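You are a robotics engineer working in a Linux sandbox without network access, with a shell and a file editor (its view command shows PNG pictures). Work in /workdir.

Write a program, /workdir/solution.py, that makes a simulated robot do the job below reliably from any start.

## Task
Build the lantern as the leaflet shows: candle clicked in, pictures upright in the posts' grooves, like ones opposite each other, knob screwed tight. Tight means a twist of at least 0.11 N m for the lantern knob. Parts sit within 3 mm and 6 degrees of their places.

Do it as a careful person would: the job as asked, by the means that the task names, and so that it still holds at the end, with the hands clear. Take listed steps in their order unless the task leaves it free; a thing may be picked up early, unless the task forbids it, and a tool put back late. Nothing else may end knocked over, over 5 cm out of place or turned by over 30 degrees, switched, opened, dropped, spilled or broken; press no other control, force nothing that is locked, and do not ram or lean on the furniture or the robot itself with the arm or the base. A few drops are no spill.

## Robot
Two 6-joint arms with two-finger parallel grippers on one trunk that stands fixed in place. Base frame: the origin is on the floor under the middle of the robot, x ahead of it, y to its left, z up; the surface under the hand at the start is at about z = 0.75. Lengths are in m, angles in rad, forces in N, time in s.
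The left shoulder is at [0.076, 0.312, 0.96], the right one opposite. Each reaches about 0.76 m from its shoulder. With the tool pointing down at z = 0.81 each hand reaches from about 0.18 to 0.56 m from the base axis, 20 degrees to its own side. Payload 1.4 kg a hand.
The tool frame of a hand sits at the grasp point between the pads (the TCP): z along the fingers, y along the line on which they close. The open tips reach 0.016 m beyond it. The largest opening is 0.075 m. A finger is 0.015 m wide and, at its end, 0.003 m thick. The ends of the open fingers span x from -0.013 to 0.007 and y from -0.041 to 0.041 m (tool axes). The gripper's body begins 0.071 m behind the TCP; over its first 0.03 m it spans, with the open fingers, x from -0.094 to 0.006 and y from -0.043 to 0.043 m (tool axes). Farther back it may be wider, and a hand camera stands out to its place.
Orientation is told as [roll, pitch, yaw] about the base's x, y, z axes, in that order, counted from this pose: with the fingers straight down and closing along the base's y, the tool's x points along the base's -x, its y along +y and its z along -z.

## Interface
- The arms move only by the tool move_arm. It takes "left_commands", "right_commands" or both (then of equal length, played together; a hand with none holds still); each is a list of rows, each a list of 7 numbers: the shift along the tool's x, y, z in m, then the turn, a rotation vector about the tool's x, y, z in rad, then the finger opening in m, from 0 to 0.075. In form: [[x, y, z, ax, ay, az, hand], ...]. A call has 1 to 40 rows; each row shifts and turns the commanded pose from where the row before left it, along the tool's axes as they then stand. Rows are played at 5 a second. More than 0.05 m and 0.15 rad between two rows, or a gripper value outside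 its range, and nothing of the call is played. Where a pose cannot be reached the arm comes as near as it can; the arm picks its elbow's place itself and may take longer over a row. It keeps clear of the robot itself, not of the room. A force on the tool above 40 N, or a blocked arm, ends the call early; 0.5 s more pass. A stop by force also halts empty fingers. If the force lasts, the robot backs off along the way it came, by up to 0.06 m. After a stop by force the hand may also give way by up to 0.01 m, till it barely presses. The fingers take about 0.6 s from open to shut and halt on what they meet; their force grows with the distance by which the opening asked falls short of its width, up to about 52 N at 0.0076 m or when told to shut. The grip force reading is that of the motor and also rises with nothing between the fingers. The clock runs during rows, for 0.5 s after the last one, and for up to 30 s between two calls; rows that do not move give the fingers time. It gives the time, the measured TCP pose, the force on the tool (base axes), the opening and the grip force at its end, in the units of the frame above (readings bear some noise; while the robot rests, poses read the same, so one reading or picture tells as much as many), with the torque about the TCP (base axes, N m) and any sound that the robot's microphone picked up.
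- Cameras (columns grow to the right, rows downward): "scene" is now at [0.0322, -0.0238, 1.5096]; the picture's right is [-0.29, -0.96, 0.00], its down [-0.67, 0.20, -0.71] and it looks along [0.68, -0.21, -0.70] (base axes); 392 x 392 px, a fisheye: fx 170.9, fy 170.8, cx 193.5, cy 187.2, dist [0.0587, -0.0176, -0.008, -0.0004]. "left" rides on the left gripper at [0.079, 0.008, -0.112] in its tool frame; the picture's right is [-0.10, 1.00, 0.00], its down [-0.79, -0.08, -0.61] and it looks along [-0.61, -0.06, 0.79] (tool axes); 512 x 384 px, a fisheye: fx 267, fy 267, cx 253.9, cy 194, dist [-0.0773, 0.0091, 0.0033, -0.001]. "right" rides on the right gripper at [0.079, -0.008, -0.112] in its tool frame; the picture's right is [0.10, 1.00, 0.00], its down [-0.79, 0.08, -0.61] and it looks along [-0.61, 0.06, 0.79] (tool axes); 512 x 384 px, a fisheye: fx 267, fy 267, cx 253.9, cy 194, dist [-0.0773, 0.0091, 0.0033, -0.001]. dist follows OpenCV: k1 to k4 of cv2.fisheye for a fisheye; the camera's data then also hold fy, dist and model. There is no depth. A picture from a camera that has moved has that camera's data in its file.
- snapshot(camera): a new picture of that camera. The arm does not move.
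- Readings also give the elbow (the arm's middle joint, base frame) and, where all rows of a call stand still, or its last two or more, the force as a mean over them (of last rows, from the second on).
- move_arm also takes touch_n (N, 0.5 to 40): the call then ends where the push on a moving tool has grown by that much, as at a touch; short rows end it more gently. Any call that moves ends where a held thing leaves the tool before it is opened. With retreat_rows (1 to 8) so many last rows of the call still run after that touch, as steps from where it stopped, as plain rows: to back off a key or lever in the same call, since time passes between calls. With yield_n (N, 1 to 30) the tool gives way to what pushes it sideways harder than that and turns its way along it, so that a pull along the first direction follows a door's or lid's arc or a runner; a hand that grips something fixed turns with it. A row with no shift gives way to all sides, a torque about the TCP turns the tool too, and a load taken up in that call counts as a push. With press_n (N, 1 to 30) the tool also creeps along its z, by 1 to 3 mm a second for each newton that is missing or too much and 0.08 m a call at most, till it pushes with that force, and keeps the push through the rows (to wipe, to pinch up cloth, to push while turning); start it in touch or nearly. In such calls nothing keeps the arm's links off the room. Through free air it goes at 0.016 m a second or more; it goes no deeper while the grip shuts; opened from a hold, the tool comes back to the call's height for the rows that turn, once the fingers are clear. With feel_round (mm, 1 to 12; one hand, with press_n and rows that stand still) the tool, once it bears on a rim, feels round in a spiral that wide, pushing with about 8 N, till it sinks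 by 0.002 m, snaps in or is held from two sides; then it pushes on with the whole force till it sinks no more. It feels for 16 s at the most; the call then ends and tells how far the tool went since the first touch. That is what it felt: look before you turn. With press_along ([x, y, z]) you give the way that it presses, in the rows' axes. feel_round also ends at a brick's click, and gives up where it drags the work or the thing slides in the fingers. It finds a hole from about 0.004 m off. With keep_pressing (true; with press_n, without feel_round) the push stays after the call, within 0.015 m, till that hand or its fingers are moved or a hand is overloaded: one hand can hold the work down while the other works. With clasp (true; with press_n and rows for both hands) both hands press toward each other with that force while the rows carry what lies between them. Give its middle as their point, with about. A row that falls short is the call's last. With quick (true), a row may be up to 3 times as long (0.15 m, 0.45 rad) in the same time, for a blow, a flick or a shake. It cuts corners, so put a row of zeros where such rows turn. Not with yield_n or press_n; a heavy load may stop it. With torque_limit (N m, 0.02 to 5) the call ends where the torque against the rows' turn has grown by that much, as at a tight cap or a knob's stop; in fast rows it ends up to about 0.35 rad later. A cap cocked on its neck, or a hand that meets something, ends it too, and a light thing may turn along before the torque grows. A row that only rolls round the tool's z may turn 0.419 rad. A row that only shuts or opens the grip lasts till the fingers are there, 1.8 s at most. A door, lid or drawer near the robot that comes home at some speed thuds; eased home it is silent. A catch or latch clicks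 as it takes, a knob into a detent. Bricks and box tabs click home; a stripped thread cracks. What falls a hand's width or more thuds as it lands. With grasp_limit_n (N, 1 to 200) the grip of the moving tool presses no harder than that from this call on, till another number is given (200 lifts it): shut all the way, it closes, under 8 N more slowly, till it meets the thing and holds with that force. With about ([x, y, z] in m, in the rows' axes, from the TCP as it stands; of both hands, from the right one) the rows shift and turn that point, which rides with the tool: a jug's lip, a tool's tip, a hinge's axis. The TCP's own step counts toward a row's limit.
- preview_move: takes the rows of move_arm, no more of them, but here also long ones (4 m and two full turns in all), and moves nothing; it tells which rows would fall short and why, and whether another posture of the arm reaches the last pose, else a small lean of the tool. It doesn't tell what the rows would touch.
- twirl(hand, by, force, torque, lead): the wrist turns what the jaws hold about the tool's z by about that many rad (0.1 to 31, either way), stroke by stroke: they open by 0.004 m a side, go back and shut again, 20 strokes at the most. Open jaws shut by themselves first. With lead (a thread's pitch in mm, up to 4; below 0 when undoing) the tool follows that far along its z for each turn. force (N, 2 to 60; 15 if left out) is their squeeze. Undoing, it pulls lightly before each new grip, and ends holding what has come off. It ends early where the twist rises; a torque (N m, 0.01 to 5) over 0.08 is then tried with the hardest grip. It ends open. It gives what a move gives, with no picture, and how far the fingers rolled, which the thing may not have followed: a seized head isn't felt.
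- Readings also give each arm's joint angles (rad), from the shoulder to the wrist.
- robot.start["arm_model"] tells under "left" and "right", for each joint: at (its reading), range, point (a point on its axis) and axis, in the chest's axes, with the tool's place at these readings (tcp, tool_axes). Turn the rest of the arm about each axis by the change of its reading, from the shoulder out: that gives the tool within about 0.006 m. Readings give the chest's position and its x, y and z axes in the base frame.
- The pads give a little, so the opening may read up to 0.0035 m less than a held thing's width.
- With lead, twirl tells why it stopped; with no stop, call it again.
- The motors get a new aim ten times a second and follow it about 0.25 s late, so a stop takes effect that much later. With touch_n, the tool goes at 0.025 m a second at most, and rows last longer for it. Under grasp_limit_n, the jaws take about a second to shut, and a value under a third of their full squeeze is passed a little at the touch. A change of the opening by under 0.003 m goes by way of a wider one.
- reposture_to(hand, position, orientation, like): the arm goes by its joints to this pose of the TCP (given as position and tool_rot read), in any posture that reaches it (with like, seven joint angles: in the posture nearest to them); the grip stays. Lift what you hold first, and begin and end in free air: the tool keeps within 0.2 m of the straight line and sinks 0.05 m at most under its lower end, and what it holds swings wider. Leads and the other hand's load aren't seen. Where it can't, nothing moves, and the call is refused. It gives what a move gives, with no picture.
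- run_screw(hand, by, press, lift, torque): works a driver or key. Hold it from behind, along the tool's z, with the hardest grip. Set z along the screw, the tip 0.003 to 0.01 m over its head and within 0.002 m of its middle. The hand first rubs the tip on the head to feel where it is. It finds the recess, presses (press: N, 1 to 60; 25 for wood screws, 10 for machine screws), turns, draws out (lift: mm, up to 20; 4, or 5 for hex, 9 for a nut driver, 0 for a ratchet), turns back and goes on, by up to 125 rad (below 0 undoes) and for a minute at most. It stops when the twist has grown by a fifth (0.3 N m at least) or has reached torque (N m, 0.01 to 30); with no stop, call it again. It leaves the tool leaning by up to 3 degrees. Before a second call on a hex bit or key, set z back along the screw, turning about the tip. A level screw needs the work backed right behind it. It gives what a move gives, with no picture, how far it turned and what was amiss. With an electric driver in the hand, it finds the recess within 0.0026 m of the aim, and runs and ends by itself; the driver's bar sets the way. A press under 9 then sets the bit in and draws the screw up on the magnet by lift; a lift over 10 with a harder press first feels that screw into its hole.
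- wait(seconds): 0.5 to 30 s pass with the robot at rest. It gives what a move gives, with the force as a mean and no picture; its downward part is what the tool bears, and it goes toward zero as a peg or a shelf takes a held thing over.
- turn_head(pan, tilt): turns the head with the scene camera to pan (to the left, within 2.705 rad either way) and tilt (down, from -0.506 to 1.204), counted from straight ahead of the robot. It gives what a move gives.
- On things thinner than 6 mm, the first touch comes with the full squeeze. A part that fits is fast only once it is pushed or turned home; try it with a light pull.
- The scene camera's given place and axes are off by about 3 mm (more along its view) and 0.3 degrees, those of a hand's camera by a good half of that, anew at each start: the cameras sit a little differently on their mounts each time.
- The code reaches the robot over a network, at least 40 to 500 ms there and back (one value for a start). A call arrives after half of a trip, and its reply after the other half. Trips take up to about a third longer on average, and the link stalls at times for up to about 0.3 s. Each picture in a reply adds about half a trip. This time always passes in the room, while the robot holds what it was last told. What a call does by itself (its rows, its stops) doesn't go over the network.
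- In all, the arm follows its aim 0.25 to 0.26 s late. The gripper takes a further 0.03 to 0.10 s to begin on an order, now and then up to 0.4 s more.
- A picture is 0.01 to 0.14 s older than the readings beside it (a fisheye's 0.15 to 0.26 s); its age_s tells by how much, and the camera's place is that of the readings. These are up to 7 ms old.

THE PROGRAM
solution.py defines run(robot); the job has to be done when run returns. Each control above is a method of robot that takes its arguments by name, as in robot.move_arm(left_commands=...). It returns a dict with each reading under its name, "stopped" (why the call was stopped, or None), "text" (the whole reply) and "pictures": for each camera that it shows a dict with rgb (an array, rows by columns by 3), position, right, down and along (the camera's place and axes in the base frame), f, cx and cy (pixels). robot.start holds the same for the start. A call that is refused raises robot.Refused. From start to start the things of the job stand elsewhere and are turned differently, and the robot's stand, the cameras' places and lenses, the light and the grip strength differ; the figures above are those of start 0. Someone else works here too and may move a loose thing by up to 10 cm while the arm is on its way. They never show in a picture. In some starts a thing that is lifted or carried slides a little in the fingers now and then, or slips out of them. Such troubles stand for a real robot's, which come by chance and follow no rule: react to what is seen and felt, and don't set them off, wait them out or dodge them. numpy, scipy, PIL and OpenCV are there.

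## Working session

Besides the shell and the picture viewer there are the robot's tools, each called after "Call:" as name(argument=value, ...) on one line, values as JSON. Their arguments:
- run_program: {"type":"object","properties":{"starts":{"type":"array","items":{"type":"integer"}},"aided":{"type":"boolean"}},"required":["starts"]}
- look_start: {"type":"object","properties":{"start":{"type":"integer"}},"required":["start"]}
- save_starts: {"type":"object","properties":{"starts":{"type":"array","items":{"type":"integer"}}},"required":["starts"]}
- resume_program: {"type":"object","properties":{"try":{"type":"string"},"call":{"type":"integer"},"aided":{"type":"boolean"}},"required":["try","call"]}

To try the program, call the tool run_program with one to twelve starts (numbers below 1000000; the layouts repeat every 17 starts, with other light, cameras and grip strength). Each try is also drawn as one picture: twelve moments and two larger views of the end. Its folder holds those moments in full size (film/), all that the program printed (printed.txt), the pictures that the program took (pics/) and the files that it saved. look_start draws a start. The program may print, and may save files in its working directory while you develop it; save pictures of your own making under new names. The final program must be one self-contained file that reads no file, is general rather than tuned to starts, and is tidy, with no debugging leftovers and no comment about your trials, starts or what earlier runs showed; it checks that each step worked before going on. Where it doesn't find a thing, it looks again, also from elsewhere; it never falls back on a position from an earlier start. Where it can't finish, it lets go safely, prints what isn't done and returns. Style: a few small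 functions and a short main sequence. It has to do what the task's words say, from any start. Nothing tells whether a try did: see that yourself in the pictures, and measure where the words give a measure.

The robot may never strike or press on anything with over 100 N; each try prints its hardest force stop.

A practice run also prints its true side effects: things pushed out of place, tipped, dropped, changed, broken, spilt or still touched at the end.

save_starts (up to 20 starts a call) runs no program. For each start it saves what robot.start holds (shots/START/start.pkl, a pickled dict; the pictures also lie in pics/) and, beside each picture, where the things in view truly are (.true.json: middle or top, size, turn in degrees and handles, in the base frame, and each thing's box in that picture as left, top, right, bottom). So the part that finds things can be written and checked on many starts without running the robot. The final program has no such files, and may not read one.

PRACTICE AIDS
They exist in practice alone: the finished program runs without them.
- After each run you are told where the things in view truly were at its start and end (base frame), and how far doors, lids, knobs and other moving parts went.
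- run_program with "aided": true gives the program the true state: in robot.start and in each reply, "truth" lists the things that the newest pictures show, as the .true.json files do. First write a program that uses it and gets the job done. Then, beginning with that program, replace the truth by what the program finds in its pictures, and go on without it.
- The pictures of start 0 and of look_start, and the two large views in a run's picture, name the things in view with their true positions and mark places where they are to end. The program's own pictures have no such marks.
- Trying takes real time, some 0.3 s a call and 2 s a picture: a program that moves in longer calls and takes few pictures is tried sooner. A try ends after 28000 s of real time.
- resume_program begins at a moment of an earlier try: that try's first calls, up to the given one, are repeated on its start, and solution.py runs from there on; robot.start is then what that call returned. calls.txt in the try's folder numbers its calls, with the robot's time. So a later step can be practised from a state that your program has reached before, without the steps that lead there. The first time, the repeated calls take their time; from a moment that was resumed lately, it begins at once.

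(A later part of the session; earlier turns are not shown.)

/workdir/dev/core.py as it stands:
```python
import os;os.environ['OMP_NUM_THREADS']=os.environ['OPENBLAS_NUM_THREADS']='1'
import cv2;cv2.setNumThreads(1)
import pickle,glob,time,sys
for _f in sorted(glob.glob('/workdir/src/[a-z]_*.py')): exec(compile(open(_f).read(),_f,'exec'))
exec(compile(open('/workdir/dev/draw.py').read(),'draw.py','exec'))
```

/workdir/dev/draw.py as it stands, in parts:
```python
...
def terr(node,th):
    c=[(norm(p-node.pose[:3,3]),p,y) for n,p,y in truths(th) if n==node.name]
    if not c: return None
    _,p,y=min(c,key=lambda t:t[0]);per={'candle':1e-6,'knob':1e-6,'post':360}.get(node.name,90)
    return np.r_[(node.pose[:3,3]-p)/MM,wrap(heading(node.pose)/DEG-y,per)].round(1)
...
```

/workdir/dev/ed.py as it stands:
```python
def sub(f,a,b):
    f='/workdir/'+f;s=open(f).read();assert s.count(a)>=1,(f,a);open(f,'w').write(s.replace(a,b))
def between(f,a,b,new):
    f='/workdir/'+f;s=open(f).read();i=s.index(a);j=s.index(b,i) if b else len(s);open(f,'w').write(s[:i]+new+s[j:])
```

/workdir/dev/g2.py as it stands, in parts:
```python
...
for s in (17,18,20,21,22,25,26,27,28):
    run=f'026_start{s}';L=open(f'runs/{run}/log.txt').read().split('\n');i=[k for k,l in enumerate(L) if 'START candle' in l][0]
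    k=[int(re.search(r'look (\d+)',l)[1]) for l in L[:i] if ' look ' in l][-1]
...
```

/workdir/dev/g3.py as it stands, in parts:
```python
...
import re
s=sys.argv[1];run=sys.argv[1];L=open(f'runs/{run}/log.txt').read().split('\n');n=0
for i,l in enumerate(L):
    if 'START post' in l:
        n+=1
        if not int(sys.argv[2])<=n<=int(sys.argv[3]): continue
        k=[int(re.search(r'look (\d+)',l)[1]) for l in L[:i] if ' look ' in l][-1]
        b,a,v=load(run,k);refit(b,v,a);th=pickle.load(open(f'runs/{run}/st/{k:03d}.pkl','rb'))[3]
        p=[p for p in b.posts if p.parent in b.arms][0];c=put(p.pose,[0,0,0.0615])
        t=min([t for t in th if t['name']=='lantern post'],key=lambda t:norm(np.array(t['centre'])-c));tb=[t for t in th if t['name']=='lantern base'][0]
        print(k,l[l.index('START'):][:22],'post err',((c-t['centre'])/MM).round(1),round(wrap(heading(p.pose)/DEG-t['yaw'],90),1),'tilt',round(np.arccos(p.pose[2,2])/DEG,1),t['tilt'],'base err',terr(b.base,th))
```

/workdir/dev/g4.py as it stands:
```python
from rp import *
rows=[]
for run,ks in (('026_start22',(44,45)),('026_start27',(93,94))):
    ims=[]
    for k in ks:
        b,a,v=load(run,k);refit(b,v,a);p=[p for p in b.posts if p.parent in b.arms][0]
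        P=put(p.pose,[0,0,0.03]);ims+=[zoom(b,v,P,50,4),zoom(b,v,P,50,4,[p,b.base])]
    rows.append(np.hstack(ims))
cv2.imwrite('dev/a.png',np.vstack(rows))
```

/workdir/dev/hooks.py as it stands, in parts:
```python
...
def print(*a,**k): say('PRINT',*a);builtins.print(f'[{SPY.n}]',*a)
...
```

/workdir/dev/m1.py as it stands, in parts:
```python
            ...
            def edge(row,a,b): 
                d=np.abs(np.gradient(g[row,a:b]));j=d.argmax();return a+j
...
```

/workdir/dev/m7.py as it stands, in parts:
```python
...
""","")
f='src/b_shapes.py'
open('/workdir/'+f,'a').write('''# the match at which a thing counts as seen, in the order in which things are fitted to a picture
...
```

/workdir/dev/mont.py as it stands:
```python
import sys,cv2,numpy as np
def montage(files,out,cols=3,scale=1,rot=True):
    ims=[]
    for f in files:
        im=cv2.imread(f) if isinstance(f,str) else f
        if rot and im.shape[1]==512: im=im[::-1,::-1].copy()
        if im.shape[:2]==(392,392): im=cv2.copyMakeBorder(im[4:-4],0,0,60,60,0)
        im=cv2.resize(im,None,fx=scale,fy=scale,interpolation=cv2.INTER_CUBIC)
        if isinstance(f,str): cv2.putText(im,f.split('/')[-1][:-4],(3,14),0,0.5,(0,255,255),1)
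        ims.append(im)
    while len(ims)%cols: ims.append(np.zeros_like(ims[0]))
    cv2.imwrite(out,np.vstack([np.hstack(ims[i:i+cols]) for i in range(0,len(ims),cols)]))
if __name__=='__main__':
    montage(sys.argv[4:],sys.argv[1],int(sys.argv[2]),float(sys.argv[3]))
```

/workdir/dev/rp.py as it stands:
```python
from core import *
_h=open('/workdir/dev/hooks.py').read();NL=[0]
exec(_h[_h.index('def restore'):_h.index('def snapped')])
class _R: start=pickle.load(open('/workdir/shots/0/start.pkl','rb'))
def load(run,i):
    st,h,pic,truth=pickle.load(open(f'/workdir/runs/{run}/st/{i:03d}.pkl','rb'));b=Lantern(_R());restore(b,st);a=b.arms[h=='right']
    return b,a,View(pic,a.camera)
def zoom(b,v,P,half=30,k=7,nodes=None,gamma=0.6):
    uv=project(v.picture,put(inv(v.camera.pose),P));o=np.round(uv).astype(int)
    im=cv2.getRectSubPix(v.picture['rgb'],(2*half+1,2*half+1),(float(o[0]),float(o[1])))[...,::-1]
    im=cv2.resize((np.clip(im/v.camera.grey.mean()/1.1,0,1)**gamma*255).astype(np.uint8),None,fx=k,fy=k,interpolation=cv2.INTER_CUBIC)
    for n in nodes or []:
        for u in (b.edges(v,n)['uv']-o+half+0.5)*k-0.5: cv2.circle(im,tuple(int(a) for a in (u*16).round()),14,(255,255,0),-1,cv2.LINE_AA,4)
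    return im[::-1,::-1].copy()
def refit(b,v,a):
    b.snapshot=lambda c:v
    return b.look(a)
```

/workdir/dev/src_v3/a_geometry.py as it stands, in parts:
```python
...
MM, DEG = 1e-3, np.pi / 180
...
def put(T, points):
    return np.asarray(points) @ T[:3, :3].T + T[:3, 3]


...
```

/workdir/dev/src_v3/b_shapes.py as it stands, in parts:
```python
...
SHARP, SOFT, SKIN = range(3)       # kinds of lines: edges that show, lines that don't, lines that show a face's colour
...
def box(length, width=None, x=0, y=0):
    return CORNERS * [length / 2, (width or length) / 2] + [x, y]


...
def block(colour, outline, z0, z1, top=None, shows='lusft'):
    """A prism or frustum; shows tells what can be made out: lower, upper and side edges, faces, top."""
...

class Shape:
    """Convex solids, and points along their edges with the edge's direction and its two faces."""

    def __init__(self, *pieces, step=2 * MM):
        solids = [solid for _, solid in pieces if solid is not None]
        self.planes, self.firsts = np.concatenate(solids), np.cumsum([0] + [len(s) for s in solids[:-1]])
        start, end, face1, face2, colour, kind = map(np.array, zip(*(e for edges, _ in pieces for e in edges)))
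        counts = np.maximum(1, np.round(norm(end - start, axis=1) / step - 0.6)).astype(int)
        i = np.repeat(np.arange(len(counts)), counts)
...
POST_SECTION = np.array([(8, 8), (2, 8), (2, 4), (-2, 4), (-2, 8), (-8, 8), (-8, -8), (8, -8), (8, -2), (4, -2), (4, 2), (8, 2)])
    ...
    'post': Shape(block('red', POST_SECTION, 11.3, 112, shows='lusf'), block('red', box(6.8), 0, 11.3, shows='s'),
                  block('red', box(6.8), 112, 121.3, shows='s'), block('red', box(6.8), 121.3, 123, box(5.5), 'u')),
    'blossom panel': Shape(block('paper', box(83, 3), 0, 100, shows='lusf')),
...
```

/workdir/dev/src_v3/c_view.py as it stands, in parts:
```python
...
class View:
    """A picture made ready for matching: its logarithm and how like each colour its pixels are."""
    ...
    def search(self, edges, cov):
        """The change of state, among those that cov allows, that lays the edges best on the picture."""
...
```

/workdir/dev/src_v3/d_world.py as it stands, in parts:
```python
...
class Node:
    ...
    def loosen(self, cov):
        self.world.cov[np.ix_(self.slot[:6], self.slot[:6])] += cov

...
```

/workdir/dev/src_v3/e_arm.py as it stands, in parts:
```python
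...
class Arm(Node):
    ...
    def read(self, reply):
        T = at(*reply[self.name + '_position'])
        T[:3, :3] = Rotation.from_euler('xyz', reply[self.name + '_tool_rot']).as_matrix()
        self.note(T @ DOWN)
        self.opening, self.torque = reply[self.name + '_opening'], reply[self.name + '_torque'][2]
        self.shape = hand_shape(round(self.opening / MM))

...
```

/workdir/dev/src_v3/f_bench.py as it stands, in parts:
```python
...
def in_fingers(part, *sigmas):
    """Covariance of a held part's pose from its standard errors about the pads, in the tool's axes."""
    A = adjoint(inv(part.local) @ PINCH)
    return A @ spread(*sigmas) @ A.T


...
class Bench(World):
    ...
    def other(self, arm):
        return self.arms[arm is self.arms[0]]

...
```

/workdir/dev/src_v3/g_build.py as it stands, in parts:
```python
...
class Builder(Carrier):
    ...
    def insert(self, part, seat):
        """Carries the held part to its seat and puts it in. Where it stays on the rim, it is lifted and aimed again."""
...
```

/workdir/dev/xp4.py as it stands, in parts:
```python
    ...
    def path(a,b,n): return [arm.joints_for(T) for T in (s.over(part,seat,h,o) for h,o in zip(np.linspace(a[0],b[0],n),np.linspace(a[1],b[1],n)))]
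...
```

View /workdir/dev/a.png

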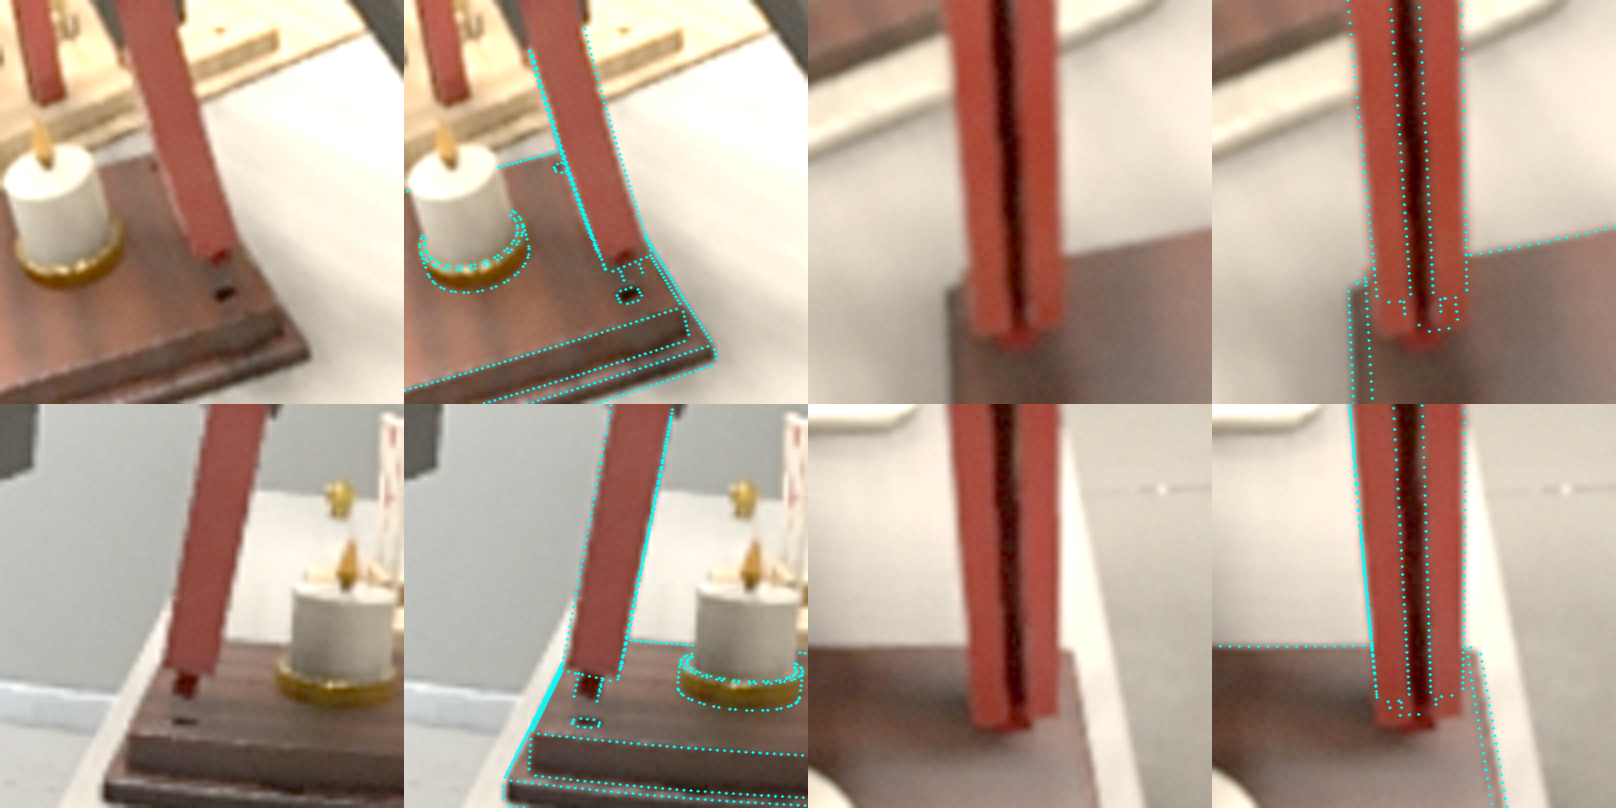

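```bash
cd /workdir; cat > dev/g5.py <<'EOF'
from rp import *
import re
def pairs(run,lim=6):
    L=open(f'runs/{run}/log.txt').read().split('\n');out=[]
    for i,l in enumerate(L):
        if 'START post' in l: out.append(([int(re.search(r'look (\d+)',l)[1]) for l in L[:i] if ' look ' in l][-1],'True' in l))
    return out[:lim]
def err(b,p,th):
    c=put(p.pose,[0,0,0.0615]);t=min([t for t in th if t['name']=='lantern post'],key=lambda t:norm(np.array(t['centre'])-c))
    return (c-t['centre'])/MM-terr(b.base,th)[:3]
for s in sys.argv[1:]:
  run=f'026_start{s}'
  for k,ok in pairs(run):
    th=pickle.load(open(f'runs/{run}/st/{k:03d}.pkl','rb'))[3]
    b,a,v=load(run,k);refit(b,v,a);p=[p for p in b.posts if p.parent in b.arms][0];e0=err(b,p,th);f0=put(inv(b.base.pose)@p.pose,[0,0,0])
    _,h,pic,_=pickle.load(open(f'runs/{run}/st/{k-1:03d}.pkl','rb'));w=b.other(a);vw=View(pic,w.camera)
    refit(b,vw,w);e1=err(b,p,th);f1=put(inv(b.base.pose)@p.pose,[0,0,0])
    p.loosen(in_fingers(p,1,0.1,1,0.2,2,0.2));refit(b,v,a);refit(b,vw,w);e2=err(b,p,th);f2=put(inv(b.base.pose)@p.pose,[0,0,0])
    print(s,k,ok,e0.round(1),e1.round(1),e2.round(1),'foot moved',((f1-f0)/MM).round(1),((f2-f0)/MM).round(1))
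EOF
(python3 dev/g5.py 22 21 23 > /tmp/d1.txt 2>&1 & python3 dev/g5.py 27 17 28 > /tmp/d2.txt 2>&1; wait); cat /tmp/d1.txt /tmp/d2.txt
```

```text
22 38 False [-0.8 -4.1 -1.4] [-0.5 -3.8 -0.9] [-0.6 -3.9 -0.9] foot moved [ 0.2 -0.   0.4] [-0.1  0.   0.4]
22 45 False [-0.5 -3.8 -0.9] [-0.3 -3.3 -0.6] [-0.1 -3.2 -0.7] foot moved [0.9 0.  0.4] [1.1 0.  0.4]
22 50 False [-1.4 -3.7  0.6] [-1.3 -3.3  0.7] [-1.3 -3.4  0.8] foot moved [0.3 0.  0.1] [0.  0.1 0.2]
22 56 False [-1.  -4.7 -1.1] [-0.7 -4.4 -0.9] [-0.5 -4.3 -0.9] foot moved [ 0.6 -0.1  0.3] [ 1.  -0.2  0.3]
22 63 False [-0.3 -4.1 -1.2] [-0.1 -3.7 -0.5] [ 2.6  4.3 -0.7] foot moved [-0.6 -0.   0.5] [10.5  0.6  0.8]
22 70 False [-1.1 -4.8  0.4] [-0.5 -4.2  0.4] [-0.3 -4.1  0.4] foot moved [ 1.3 -0.3 -0. ] [ 1.6 -0.3 -0. ]
21 34 True [ 0.9 -1.7 -1.4] [ 0.8 -0.7 -0.8] [ 0.8 -0.6 -0.8] foot moved [0.1 1.9 0.6] [0.2 2.  0.6]
21 51 False [ 2.   1.  -1.2] [ 1.4  0.9 -0.6] [ 1.4  0.9 -0.6] foot moved [-0.5 -0.   0.5] [-0.4 -0.   0.5]
21 58 True [ 1.9  0.9 -1.1] [ 1.5  0.8 -0.7] [ 1.5  0.8 -0.7] foot moved [-0.1 -0.   0.4] [-0.1 -0.   0.4]
21 71 False [ 1.1 -3.1 -0.9] [ 0.9 -1.7 -0.5] [ 1.  -1.5 -0.4] foot moved [0.2 3.3 0.6] [0.2 3.3 0.7]
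21 78 False [ 1.2 -2.9 -0.5] [ 1.  -1.3 -0.1] [ 1.  -1.3 -0.2] foot moved [0.1 2.9 0.6] [0.1 2.8 0.5]
21 83 False [ 0.8 -2.5 -1. ] [ 0.6 -1.3 -0.7] [ 0.6 -1.4 -0.8] foot moved [0.  2.2 0.5] [0.  2.2 0.4]
23 43 False [ 0.1 -0.9 -1.1] [ 0.2 -0.4 -0.8] [ 0.2 -0.5 -0.7] foot moved [0.  0.9 0.3] [0.  1.1 0.5]
23 50 False [ 0.4 -0.9 -0.8] [ 0.4 -0.8 -0.6] [ 0.5 -0.9 -0.6] foot moved [0.1 0.  0.2] [0.1 0.1 0.2]
23 53 True [ 0.4 -1.2 -0.5] [ 0.4 -0.8 -0.1] [ 0.5 -1.1 -0.2] foot moved [-0.  -0.1  0.3] [ 0.  -0.3  0.3]
23 68 True [-0.3 -1.5 -0.9] [-0.3 -1.6 -0.8] [-0.2 -1.6 -0.9] foot moved [ 0.  -0.3  0. ] [ 0.1 -0.2  0. ]
23 83 True [ 0.7  0.5 -0.3] [0.3 0.4 0. ] [ 0.3  0.5 -0.1] foot moved [-0.3  0.   0.3] [-0.3  0.   0.2]
23 98 True [-0.4 -0.1 -0.2] [-0.4 -0.5 -0.4] [-0.4 -0.6 -0.5] foot moved [ 0.1 -0.5 -0.3] [ 0.1 -0.3 -0.3]
27 41 False [ 0.7 -3.2 -1.4] [ 0.8 -0.4 -0.6] [ 0.9 -0.3 -0.7] foot moved [-4.5  0.3  0.9] [-4.5  0.3  0.9]
27 46 True [ 1.1 -3.  -1.4] [ 1.3  0.2 -0.4] [ 1.3  0.3 -0.4] foot moved [-4.9  0.4  1.1] [-4.9  0.4  1.2]
27 61 True [ 1.   1.  -0.8] [ 0.5  0.9 -0.3] [ 0.5  1.  -0.3] foot moved [ 0.  -0.1  0.4] [ 0.  -0.   0.4]
27 76 False [ 0.4 -4.4  0.7] [ 0.2 -3.2  0.9] [ 0.2 -2.4  0.1] foot moved [-1.8  0.   0.3] [-1.5 -0.1 -0.6]
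27 83 False [ 0.2 -4.   0.9] [ 0.1 -2.6  1.1] [ 0.  -1.9  0.4] foot moved [-2.2  0.1  0.4] [-2.  -0.1 -0.4]
27 86 False [ 1.5 -4.3  0.9] [ 1.4 -3.4  1.5] [ 1.3 -3.3  1.6] foot moved [-1.2 -0.   0.6] [-1.1 -0.1  0.7]
17 32 True [ 0.9 -1.9 -1.7] [ 0.7 -0.2 -1. ] [ 0.7 -0.1 -1. ] foot moved [0.  2.1 0.7] [0.1 2.1 0.8]
17 47 False [ 1.1 -2.3 -0.7] [ 1.  -1.  -0.2] [ 1.  -1.  -0.1] foot moved [0.1 2.  0.6] [0.1 1.9 0.6]
17 50 True [ 1.2 -2.4 -0.3] [ 1.1 -1.2  0.4] [ 1.1 -1.1  0.4] foot moved [0.1 1.5 0.7] [0.1 1.5 0.7]
17 65 True [ 0.5  0.9 -0.7] [ 0.2  0.8 -0.5] [ 0.2  0.9 -0.5] foot moved [ 0.  -0.   0.2] [ 0.1 -0.   0.2]
17 80 True [ 0.4 -0.3 -0.3] [0.2 0.4 0. ] [0.2 0.4 0.1] foot moved [-0.   0.3  0.3] [-0.   0.2  0.3]
28 38 False [ 0.8 -1.  -1.1] [ 0.8 -0.6 -1. ] [ 0.8 -0.6 -1. ] foot moved [0.1 0.6 0.2] [0.  0.6 0.2]
28 41 True [ 0.4 -0.7 -1.3] [ 0.6 -0.3 -0.9] [ 0.6 -0.3 -0.9] foot moved [0.1 0.4 0.3] [0.1 0.5 0.4]
28 54 True [ 1.1  0.3 -0.5] [ 0.8  0.2 -0.3] [ 0.9  0.2 -0.2] foot moved [ 0.2 -0.   0.2] [ 0.2 -0.   0.2]
28 65 True [-0.  -2.9 -0.2] [ 0.  -2.6  0.1] [ 0.1 -2.9  0.1] foot moved [ 0.  -0.   0.2] [ 0.  -0.4  0.2]
28 76 True [-0.2  1.  -0.1] [-0.2  0.6 -0.3] [-0.2  0.6 -0.4] foot moved [ 0.1 -0.5 -0.3] [ 0.1 -0.4 -0.4]
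```

```bash
cd /workdir; cat > /tmp/e.py <<'EOF'
import sys; sys.path.insert(0,'dev')
from ed import *
f='src/b_shapes.py'
sub(f,'''class Shape:''','''def stressed(piece, times):
    """The edges that show of a piece, so many times over: short edges must hold their own against long ones."""
    return [edge for edge in piece[0] if edge[-1] == SHARP] * times, None


class Shape:''')
sub(f,'''block('red', box(6.8), 121.3, 123, box(5.5), 'u')),''','''block('red', box(6.8), 121.3, 123, box(5.5), 'u'),
                  stressed(block('red', POST_SECTION, 11.3, 112, shows='l'), 7), stressed(block('red', POST_SECTION, 11.3, 112, shows='u'), 2)),''')
EOF
python3 /tmp/e.py; (python3 dev/g5.py 22 21 23 > /tmp/d1.txt 2>&1 & python3 dev/g5.py 27 17 28 > /tmp/d2.txt 2>&1; wait); cat /tmp/d1.txt /tmp/d2.txt; python3 dev/g4.py
```

```text
22 38 False [-0.8 -4.1 -1.3] [-0.2 -2.7  1.7] [ 1.3  0.4 -0.2] foot moved [6.2 0.  3.7] [ 9.1 -0.4  1.8]
22 45 False [-0.4 -3.5 -0.9] [ 0.  -2.2  1.6] [ 1.4  0.5 -0.1] foot moved [5.2 0.2 3.1] [ 7.9 -0.2  1.5]
22 50 False [-0.3 -0.3 -0.5] [0.5 0.8 0.3] [0.6 0.7 0.4] foot moved [ 0.6 -0.2  0.8] [ 0.3 -0.5  0.9]
22 56 False [-0.5 -4.6 -4.5] [ 0.7 -0.8 -1.1] [ 0.9 -0.2 -0.5] foot moved [0.6 0.2 2.6] [0.5 0.2 3.1]
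22 63 False [ 1.1 -0.4 -0.5] [1.4 0.8 0.4] [1.6 0.8 0.4] foot moved [0.2 0.2 0.7] [0.2 0.1 0.8]
22 70 False [-1.2 -5.2  0.6] [ 0.7 -1.8  1.7] [1.4 0.3 0.2] foot moved [ 4.  -0.6  1.2] [10.4 -0.6 -0.7]
21 34 True [ 0.8 -0.7 -1.3] [ 0.8 -0.4 -0.8] [ 0.8 -0.4 -0.8] foot moved [0.1 0.1 0.5] [0.1 0.1 0.6]
21 51 False [ 2.   1.1 -1.3] [ 1.4  0.9 -0.6] [ 1.4  0.9 -0.6] foot moved [-0.3 -0.   0.6] [-0.3 -0.   0.6]
21 58 True [ 2.   0.9 -1.1] [ 1.5  0.8 -0.6] [ 1.5  0.8 -0.6] foot moved [-0.1 -0.   0.5] [-0.  -0.   0.5]
21 71 False [ 0.9 -1.9 -1.2] [ 1.  -1.3 -0.3] [ 0.9 -1.4 -0.2] foot moved [0.1 0.2 0.8] [0.2 0.2 0.9]
21 78 False [ 0.9 -1.7 -1. ] [ 1.  -1.1 -0.1] [ 1.1 -1.1 -0.1] foot moved [0.1 0.3 0.9] [0.1 0.3 0.9]
21 83 False [ 0.8 -1.8 -1.5] [ 0.6 -1.3 -0.7] [ 0.6 -1.3 -0.7] foot moved [-0.   0.1  0.7] [0.  0.1 0.7]
23 43 False [ 0.2 -0.8 -0.7] [ 0.2 -0.6 -0.6] [ 0.2 -0.6 -0.6] foot moved [-0.1 -0.1  0. ] [-0.1 -0.1  0. ]
23 50 False [ 0.4 -0.5 -0.7] [ 0.6 -0.1 -0.4] [ 0.7 -0.1 -0.4] foot moved [ 0.2 -0.   0.3] [0.2 0.  0.3]
23 53 True [ 0.5 -0.9 -0.5] [ 0.5 -0.3 -0. ] [ 0.6 -0.2  0. ] foot moved [ 0.  -0.1  0.4] [ 0.1 -0.1  0.4]
23 68 True [-0.2 -1.1 -0.8] [-0.2 -1.1 -0.7] [-0.1 -1.2 -0.8] foot moved [ 0.1 -0.   0.1] [ 0.1 -0.   0.1]
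23 83 True [ 0.4  0.5 -0.4] [ 0.2  0.4 -0.1] [ 0.2  0.5 -0.2] foot moved [-0.   0.   0.2] [-0.   0.   0.2]
23 98 True [-0.4 -0.  -0.1] [-0.2 -0.  -0.1] [-0.1  0.  -0.1] foot moved [ 0.3 -0.1  0.1] [0.3 0.  0.1]
27 41 False [ 0.8 -1.5 -1.6] [ 0.8 -0.4 -0.8] [ 0.9 -0.4 -0.7] foot moved [-0.3  0.1  0.7] [-0.3  0.2  0.7]
27 46 True [ 1.  -1.3 -1.6] [ 1.3  0.1 -0.3] [ 1.3  0.2 -0.2] foot moved [-0.6  0.2  1.1] [-0.6  0.1  1.1]
27 61 True [ 0.9  1.  -0.9] [ 0.4  1.  -0.5] [ 0.5  0.9 -0.5] foot moved [0.1 0.1 0.3] [0.1 0.1 0.3]
27 76 False [ 0.2 -4.8 -0.4] [ 0.3 -2.7  0.6] [ 0.3 -2.   0.5] foot moved [-3.3  0.1  1.2] [-4.2  0.1  1.1]
27 83 False [ 0.1 -3.9 -0.5] [ 0.2 -1.3  0.7] [ 0.2 -0.3  0.3] foot moved [-4.   0.2  1.4] [-6.2  0.3  1.1]
27 86 False [ 1.7 -4.5 -0.3] [ 1.4 -2.2  1.2] [ 1.3 -2.   2.2] foot moved [-3.2 -0.1  1.6] [-1.8 -0.4  2.3]
17 32 True [ 1.  -2.7 -1.7] [ 0.7 -0.2 -0.9] [ 0.7 -0.1 -1. ] foot moved [0.1 4.2 1. ] [0.1 4.3 1. ]
17 47 False [ 1.  -1.5 -0.7] [ 1.  -1.  -0.3] [ 1.  -0.9 -0.1] foot moved [0.  0.2 0.4] [0.1 0.2 0.4]
17 50 True [ 1.1 -1.7 -0.4] [ 1.  -0.9  0.3] [ 1.  -0.8  0.3] foot moved [0.1 0.1 0.6] [0.1 0.2 0.6]
17 65 True [ 0.3  0.8 -0.7] [ 0.1  0.8 -0.4] [ 0.1  0.8 -0.4] foot moved [ 0.2 -0.   0.2] [ 0.2 -0.   0.1]
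17 80 True [ 0.3 -0.2 -0.2] [ 0.2  0.1 -0.2] [ 0.1  0.1 -0.2] foot moved [-0.1  0.   0. ] [-0.1  0.   0. ]
28 38 False [ 0.8 -0.8 -1.2] [ 0.8 -0.6 -1.2] [ 0.7 -0.7 -1.2] foot moved [ 0. -0. -0.] [-0.  -0.1 -0.1]
28 41 True [ 0.4 -0.4 -1.4] [ 0.7 -0.1 -0.8] [ 0.7  0.  -0.8] foot moved [0.2 0.2 0.6] [0.3 0.3 0.6]
28 54 True [ 1.   0.3 -0.5] [ 0.8  0.2 -0.5] [ 0.9  0.2 -0.6] foot moved [ 0.2 -0.   0.1] [ 0.3 -0.  -0.1]
28 65 True [ 0.1 -1.4 -0.1] [ 0.2 -1.2  0.1] [ 0.3 -1.3  0.1] foot moved [ 0.1 -0.1  0.2] [ 0.2 -0.1  0.1]
28 76 True [-0.1  1.3  0.2] [0. 1. 0.] [ 0.1  1.1 -0. ] foot moved [ 0.2 -0.2 -0.1] [ 0.3 -0.1 -0.2]
```

View /workdir/dev/a.png

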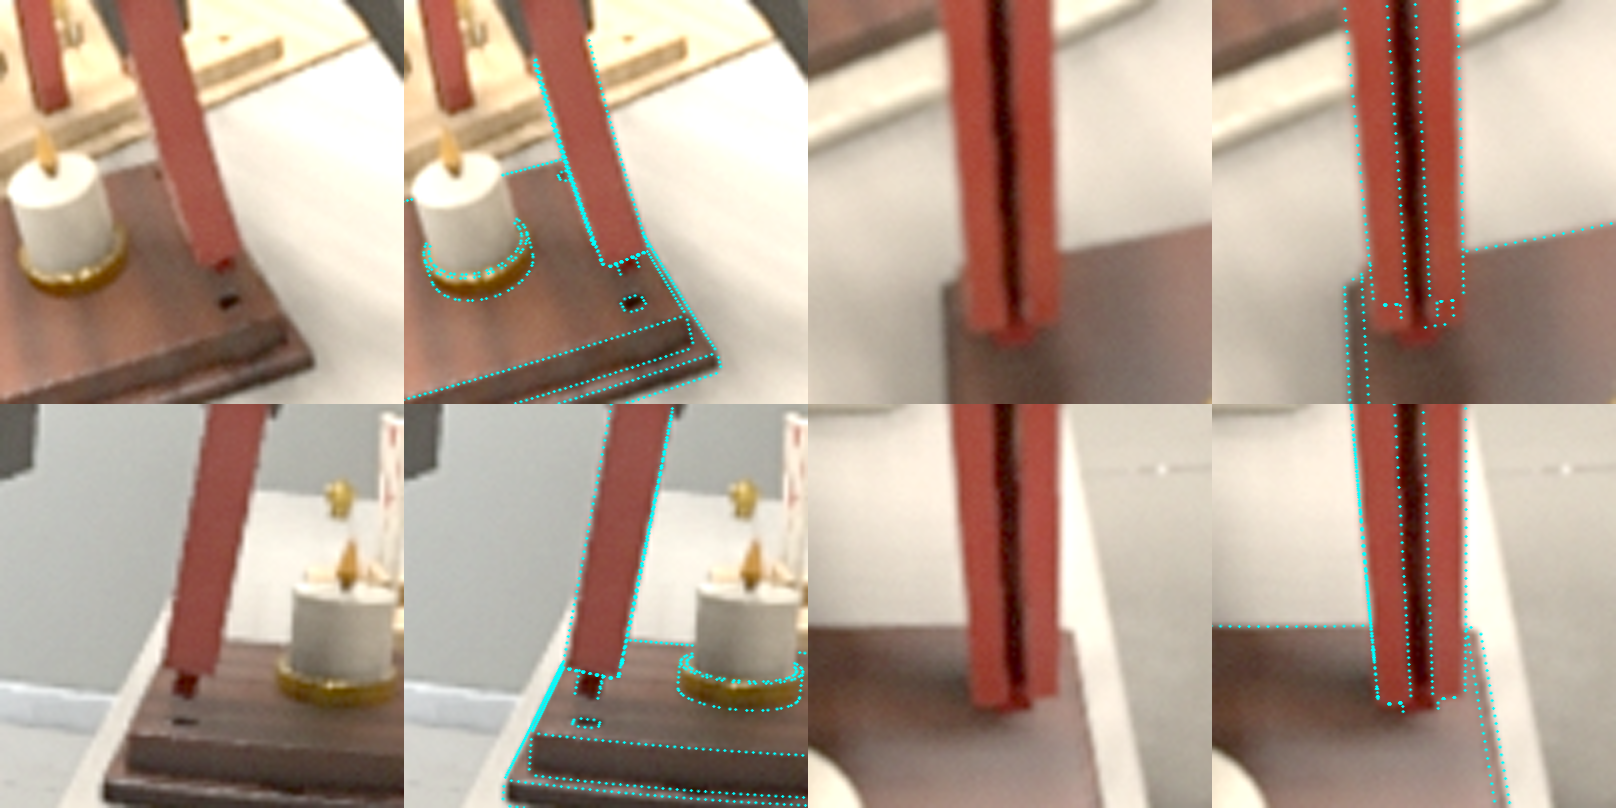

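```bash
cd /workdir/runs; sed -n '/STEP insert_panels/,$p' 026_start18/log.txt | grep -v ' look ' | cut -c1-130 | head -64
```

```text
[228 442s] STEP insert_panels
[228 442s] TAKE blossom panel [0.309, 0.275, 0.753]
[238 463s] took blossom panel left 0.0023 tilt 20
[242 476s] watch 0.313
[249 488s]   mouths [ 36.5  -18.95 -18.11] [-54.32   1.31 -18.1 ]
[249 488s] aligned [-1.94 -0.32  2.95  0.27  0.05  0.57]
[254 502s] SLID blossom panel [-3.41  0.65 -2.94  0.52 -1.69 -0.6 ]
[254 502s]   mouths [51.77 -2.65  9.43] [-44.23  -0.55   9.44]
[254 502s]   START blossom panel 0 False [-2.72  1.74 85.94 -0.02  0.06  0.55] 
[257 507s] SLID blossom panel [  1.22  -0.23  -0.96   0.37 -20.81   0.11]
[260 511s] SLID blossom panel [-1.47 -0.48 13.04  0.17  2.9   0.12]
[260 511s]   mouths [53.21 -0.81 -8.5 ] [-37.47 -20.11  -3.75]
[260 511s] aligned [ 1.37  1.08 -9.29  0.6  -2.82 -0.01]
[265 525s] SLID blossom panel [ 0.29  1.17 -7.51 -0.23 16.47 -1.14]
[265 525s]   mouths [18.46 -6.93 -6.19] [-70.54   0.51  20.68]
[265 525s]   START blossom panel 1 False [ 26.35   1.69  95.92  -0.06 -16.68   1.85] 
[272 536s] SLID blossom panel [-0.36  0.33 -3.77  0.21  0.62 -0.09]
[272 536s]   mouths [ 55.46  -4.64 -20.58] [-36.3  -20.41 -18.71]
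[272 536s] aligned [ 0.09  1.17  4.35  0.07 -1.08 -0.25]
[277 550s] SLID blossom panel [ -3.57   0.03   7.28  -0.26 -10.41  -0.49]
[277 550s]   mouths [64.66  0.18 25.4 ] [-26.6    0.72   9.16]
[277 550s]   START blossom panel 2 False [-21.71  -0.25  81.78  -0.17  10.06   0.78] 
[283 568s] watch 0.308
[284 568s] SLID blossom panel [ 0.79 -0.3  -0.74 -0.06 -9.29  0.05]
[288 575s] SLID blossom panel [-7.1   0.07 -5.37  0.02 27.11  0.55]
[288 575s]   mouths [  6.1    1.56 -33.5 ] [-74.48 -16.73   7.84]
[291 579s]   mouths [ 55.76   1.87 -14.97] [-34.67 -16.82 -16.37]
[291 579s] aligned [-0.22 -2.16  0.74 -0.36  0.7   0.38]
[296 594s] SLID blossom panel [  3.57  -0.38   0.79   0.07 -25.17   0.21]
[296 594s]   mouths [72.78  0.47 33.82] [-10.73  -0.86  -3.14]
[296 594s]   START blossom panel 3 False [-34.42   2.39  93.95  -0.32  23.71  -0.83] 
[304 606s]   mouths [ 34.2  -18.81 -16.05] [-56.58  -0.2  -13.76]
[304 606s] aligned [ 0.22  0.25  0.23  0.04 -1.61 -0.29]
[309 621s]   mouths [ 48.55 -10.    13.04] [-44.03  -4.16  11.87]
[309 621s]   START blossom panel 4 False [-2.66  3.91 83.17  0.4   0.58  0.17] 
[317 632s] SLID blossom panel [ 4.72  0.47 -1.16  0.1  17.79 -0.37]
[317 632s]   mouths [ 19.35  -3.49 -26.44] [-68.66 -14.8    2.41]
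[320 637s]   mouths [ 55.07  -5.8  -14.69] [-36.99 -19.7  -11.8 ]
[320 637s] aligned [ 0.9   0.8  -2.03  0.14 -1.93  0.11]
[325 651s] SLID blossom panel [ -3.05  -0.39  -3.8   -0.14 -18.44   0.33]
[325 651s]   mouths [72.65  1.16 27.47] [-14.44  -1.08  -3.07]
[325 651s]   START blossom panel 5 False [-31.46   3.46  93.67  -0.06  19.26  -0.57] 
[332 661s] SLID blossom panel [-1.2   0.2   4.04  0.   23.43 -0.06]
[332 661s]   mouths [ 15.53   0.47 -24.01] [-66.91 -16.79  14.14]
[335 666s]   mouths [ 57.91   1.87 -14.21] [-32.64 -16.9  -15.49]
[338 669s]   mouths [ 59.64   0.93 -14.33] [-30.93 -17.81 -15.6 ]
[338 669s] aligned [-4.26 -0.96  0.18  0.18  0.58  0.31]
[343 684s] SLID blossom panel [  1.53  -0.48   0.28   0.08 -23.24   0.27]
[343 684s]   mouths [70.76  0.7  33.24] [-10.67  -0.93   0.85]
[343 684s]   START blossom panel 6 False [-31.84   2.55  90.49  -0.08  21.3   -0.85] 
[345 688s] PRINT the right arm finds no clear way
[348 695s] watch 0.37
[349 695s] SLID blossom panel [ 0.94  0.04 -3.02 -0.1   0.63  0.15]
[355 706s] SLID blossom panel [ 2.51  0.26  0.67  0.22 16.81 -0.1 ]
[355 706s]   mouths [  6.39 -19.56 -20.58] [-80.9    0.9    4.87]
[358 710s] SLID blossom panel [ -1.24  -0.12   0.71  -0.14 -19.53  -0.26]
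[358 710s]   mouths [ 68.7  -17.36   4.29] [-17.62   1.22 -25.74]
[362 716s] SLID blossom panel [ 3.    0.4  -0.04 -0.01 19.95 -0.28]
[362 716s]   mouths [ -2.8  -17.87 -18.46] [-88.27   3.81  12.04]
[362 716s] aligned [ 31.19  -0.61   3.47  -0.01 -19.78   1.37]
[367 731s] SLID blossom panel [ -5.33  -0.1    6.03  -0.07 -13.11  -0.27]
[367 731s]   mouths [72.55 -3.44 29.71] [-22.5    0.09   8.57]
[367 731s]   START blossom panel 7 False [-26.53   2.75  82.19  -0.05  12.41   0.16] 
[375 743s]   mouths [ 57.41  -0.51 -13.49] [-33.34 -18.68 -13.54]
```

```bash
cd /workdir; sed -n '/STEP insert_panels/,$p' runs/026_start18/log.txt | grep ' look ' | cut -c1-150 | sed -n '3,14p'; n=$(sed -n '/STEP insert_panels/,$p' runs/026_start18/log.txt | grep ' look ' | sed -n 6p | awk '{print $4}'); python3 dev/mont.py dev/a.png 3 0.55 $(for i in 0 1 2 3 4 5; do printf "runs/026_start18/ov/%03d.jpg " $((n+i)); done)
```

```text
[238 463s] look 71 left bas0.88 rac0.73 pos0.95 fis0.71 fis0.69 blo0.65 blo0.70 blo0.61
[242 476s] look 72 right bas0.69 pos0.92 pos0.92 pos0.74 pos0.90 can1.20
[245 483s] look 73 left bas0.92 pos0.75 pos0.85 pos0.78 pos0.96 blo0.95 blo0.88 can1.15
[248 488s] look 74 right bas0.67 pos0.91 pos0.92 pos0.76 pos0.85 blo0.73 blo0.71 can1.09
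[249 488s] look 75 left bas0.78 rac0.73 pos0.67 pos0.89 pos0.80 pos0.88 blo0.94 blo0.92 can1.15
[253 502s] look 76 right bas0.66 pos0.87 pos0.91 pos0.80 blo0.72 blo0.72 can1.06
[254 502s] look 77 left bas0.97 pos0.80 pos0.87 pos0.92 pos0.89 blo0.95 blo0.89 can1.15
[257 507s] look 78 left bas0.95 pos0.84 pos0.87 pos0.82 pos0.89 blo1.09 blo1.10 can1.16
[259 511s] look 79 right bas0.65 pos0.91 pos0.92 pos0.72 pos0.91 blo0.59 blo0.53 can0.99
[260 511s] look 80 left bas0.77 rac0.58 pos0.54! pos0.83 pos0.97 pos0.84 blo0.71 blo0.67 can1.26
[264 525s] look 81 right bas0.65 pos0.89 pos0.91 pos0.74 blo0.68 blo0.69 can1.01
[265 525s] look 82 left bas0.82 rac0.70 pos0.67 pos0.86 pos0.72 pos0.88 blo0.80 blo0.80 can1.17
```

View /workdir/dev/a.png

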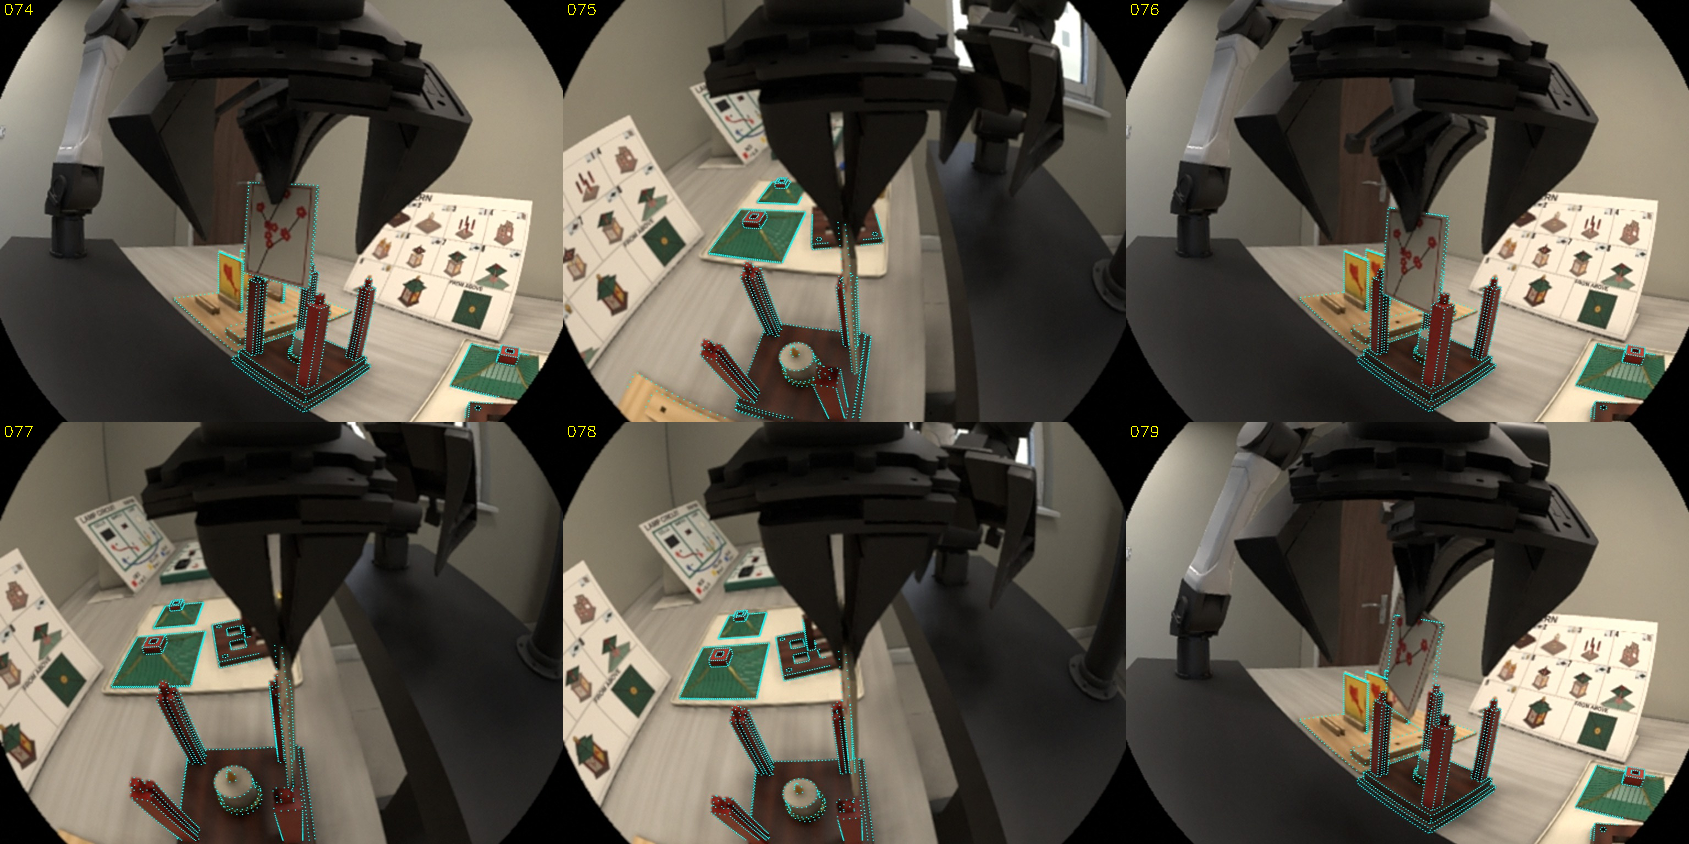

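```bash
cd /workdir/runs; grep -B5 -A5 'not where' 026_start20/log.txt 026_start21/log.txt 026_start27/log.txt -h | cut -c1-150; cd ..; cat > dev/g6.py <<'EOF'
import pickle,glob,sys
for s in sys.argv[1:]:
    last={}
    for f in sorted(glob.glob(f'runs/{s}/st/*.pkl')):
        for t in pickle.load(open(f,'rb'))[3] or []:
            n=t['name']
            if n in('lantern parts rack','top frame','large roof','small roof','lantern knob','lantern parts tray'):
                p=(*t['centre'][:2],t['yaw'])
                if n in last and (abs(p[0]-last[n][0])+abs(p[1]-last[n][1])>0.004) and t['centre'][2]<0.80 : print(s,f[-7:-4],n,last[n],p)
                last[n]=p
EOF
python3 dev/g6.py 026_start19 026_start20 026_start21
```

```text
[228 472s] look 66 right bas0.73 lar1.05 pos0.89 pos0.79 pos0.65 pos0.89 can0.99
[228 472s] INSERTED post [-0.2  -0.35  0.55 -0.23 -0.14 -1.08]
[228 472s] STEP insert_panels
[228 472s] TAKE blossom panel [0.391, 0.168, 0.755]
[231 484s] look 67 left bas0.81 rac0.43! fis0.37! fis0.32! blo0.08! blo0.42 can0.70
[231 484s] PRINT the blossom panel is not where it was
[231 484s] locate rack True
[234 492s] look 68 left bas0.82 rac0.33! pos0.85 pos1.05 fis0.52 fis0.61 blo0.45 can0.98
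[234 492s] spot rack True [0.478, 0.123, 0.752] True
[237 501s] look 69 left bas0.94 rac0.68 pos0.96 fis0.72 fis0.71 blo0.53 blo0.75
[237 501s] TAKE blossom panel [0.384, 0.172, 0.756]
--
[142 299s] look 37 left bas1.00 lar1.11 top0.81 pos1.01 kno1.03 can1.05
[143 299s] look 38 right bas0.70 lar1.00 top1.00 pos1.00 pos0.89 pos0.94 pos0.91 kno1.02 can0.73
[143 299s] INSERTED post [-0.39 -0.2   0.12 -0.11 -0.38  0.83]
[143 299s] TAKE post [0.315, 0.145, 0.759]
[146 308s] look 39 left bas0.79 top0.85 rac0.60 pos0.59! pos0.99 pos0.97 pos0.85 fis0.83 fis0.89 blo0.74 blo0.53 kno0.00! can0.91
[146 308s] PRINT the post is not where it was
[146 308s] locate rack True
[149 314s] look 40 left bas0.80 rac0.74 pos0.95 pos0.88 pos0.94 pos0.89 fis0.80 fis0.77 blo0.57 can0.97
[149 314s] TAKE post [0.315, 0.145, 0.759]
[152 319s] look 41 left bas0.78 top0.83 rac0.62 pos0.69 pos0.91 pos0.96 pos0.87 fis0.82 fis0.88 blo0.71 blo0.52 kno0.00! can0.88
[154 322s] look 42 left bas0.79 top0.87 rac0.61 pos0.71 pos0.92 pos1.07 pos0.88 fis0.82 fis0.89 blo0.70 blo0.52 can0.88
--
[71 160s] look 17 left bas0.77 bas0.77 lar0.80 top0.90
[78 170s] look 18 left bas0.88 lar0.86 top0.88 pos0.61
[78 170s] STEP insert_candle
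[78 170s] TAKE candle [0.311, 0.241, 0.746]
[81 178s] look 19 left bas0.81 rac0.60 pos0.66 fis0.76 fis0.78 blo0.68 blo0.58 can0.14!
[81 178s] PRINT the candle is not where it was
[81 178s] locate candle True
[84 182s] look 20 left bas0.85 rac0.59 pos0.78 pos0.90 pos0.75 pos0.84 fis0.61 blo0.54 can0.03!
[84 182s] spot candle True [0.315, 0.24, 0.752] True
[87 190s] look 21 left bas0.88 rac0.59 pos0.66 fis0.53 fis0.67 blo0.48 blo0.79 can0.70
[87 190s] TAKE candle [0.315, 0.238, 0.749]
026_start19 026 top frame (0.369, -0.399, -80.0) (0.368, -0.455, -70.0)
026_start20 007 top frame (0.399, -0.306, -89.0) (0.409, -0.397, -89.0)
026_start20 058 lantern parts rack (0.486, 0.123, -92.0) (0.482, 0.125, -94.0)
026_start20 060 lantern parts rack (0.482, 0.125, -94.0) (0.475, 0.123, -96.0)
```

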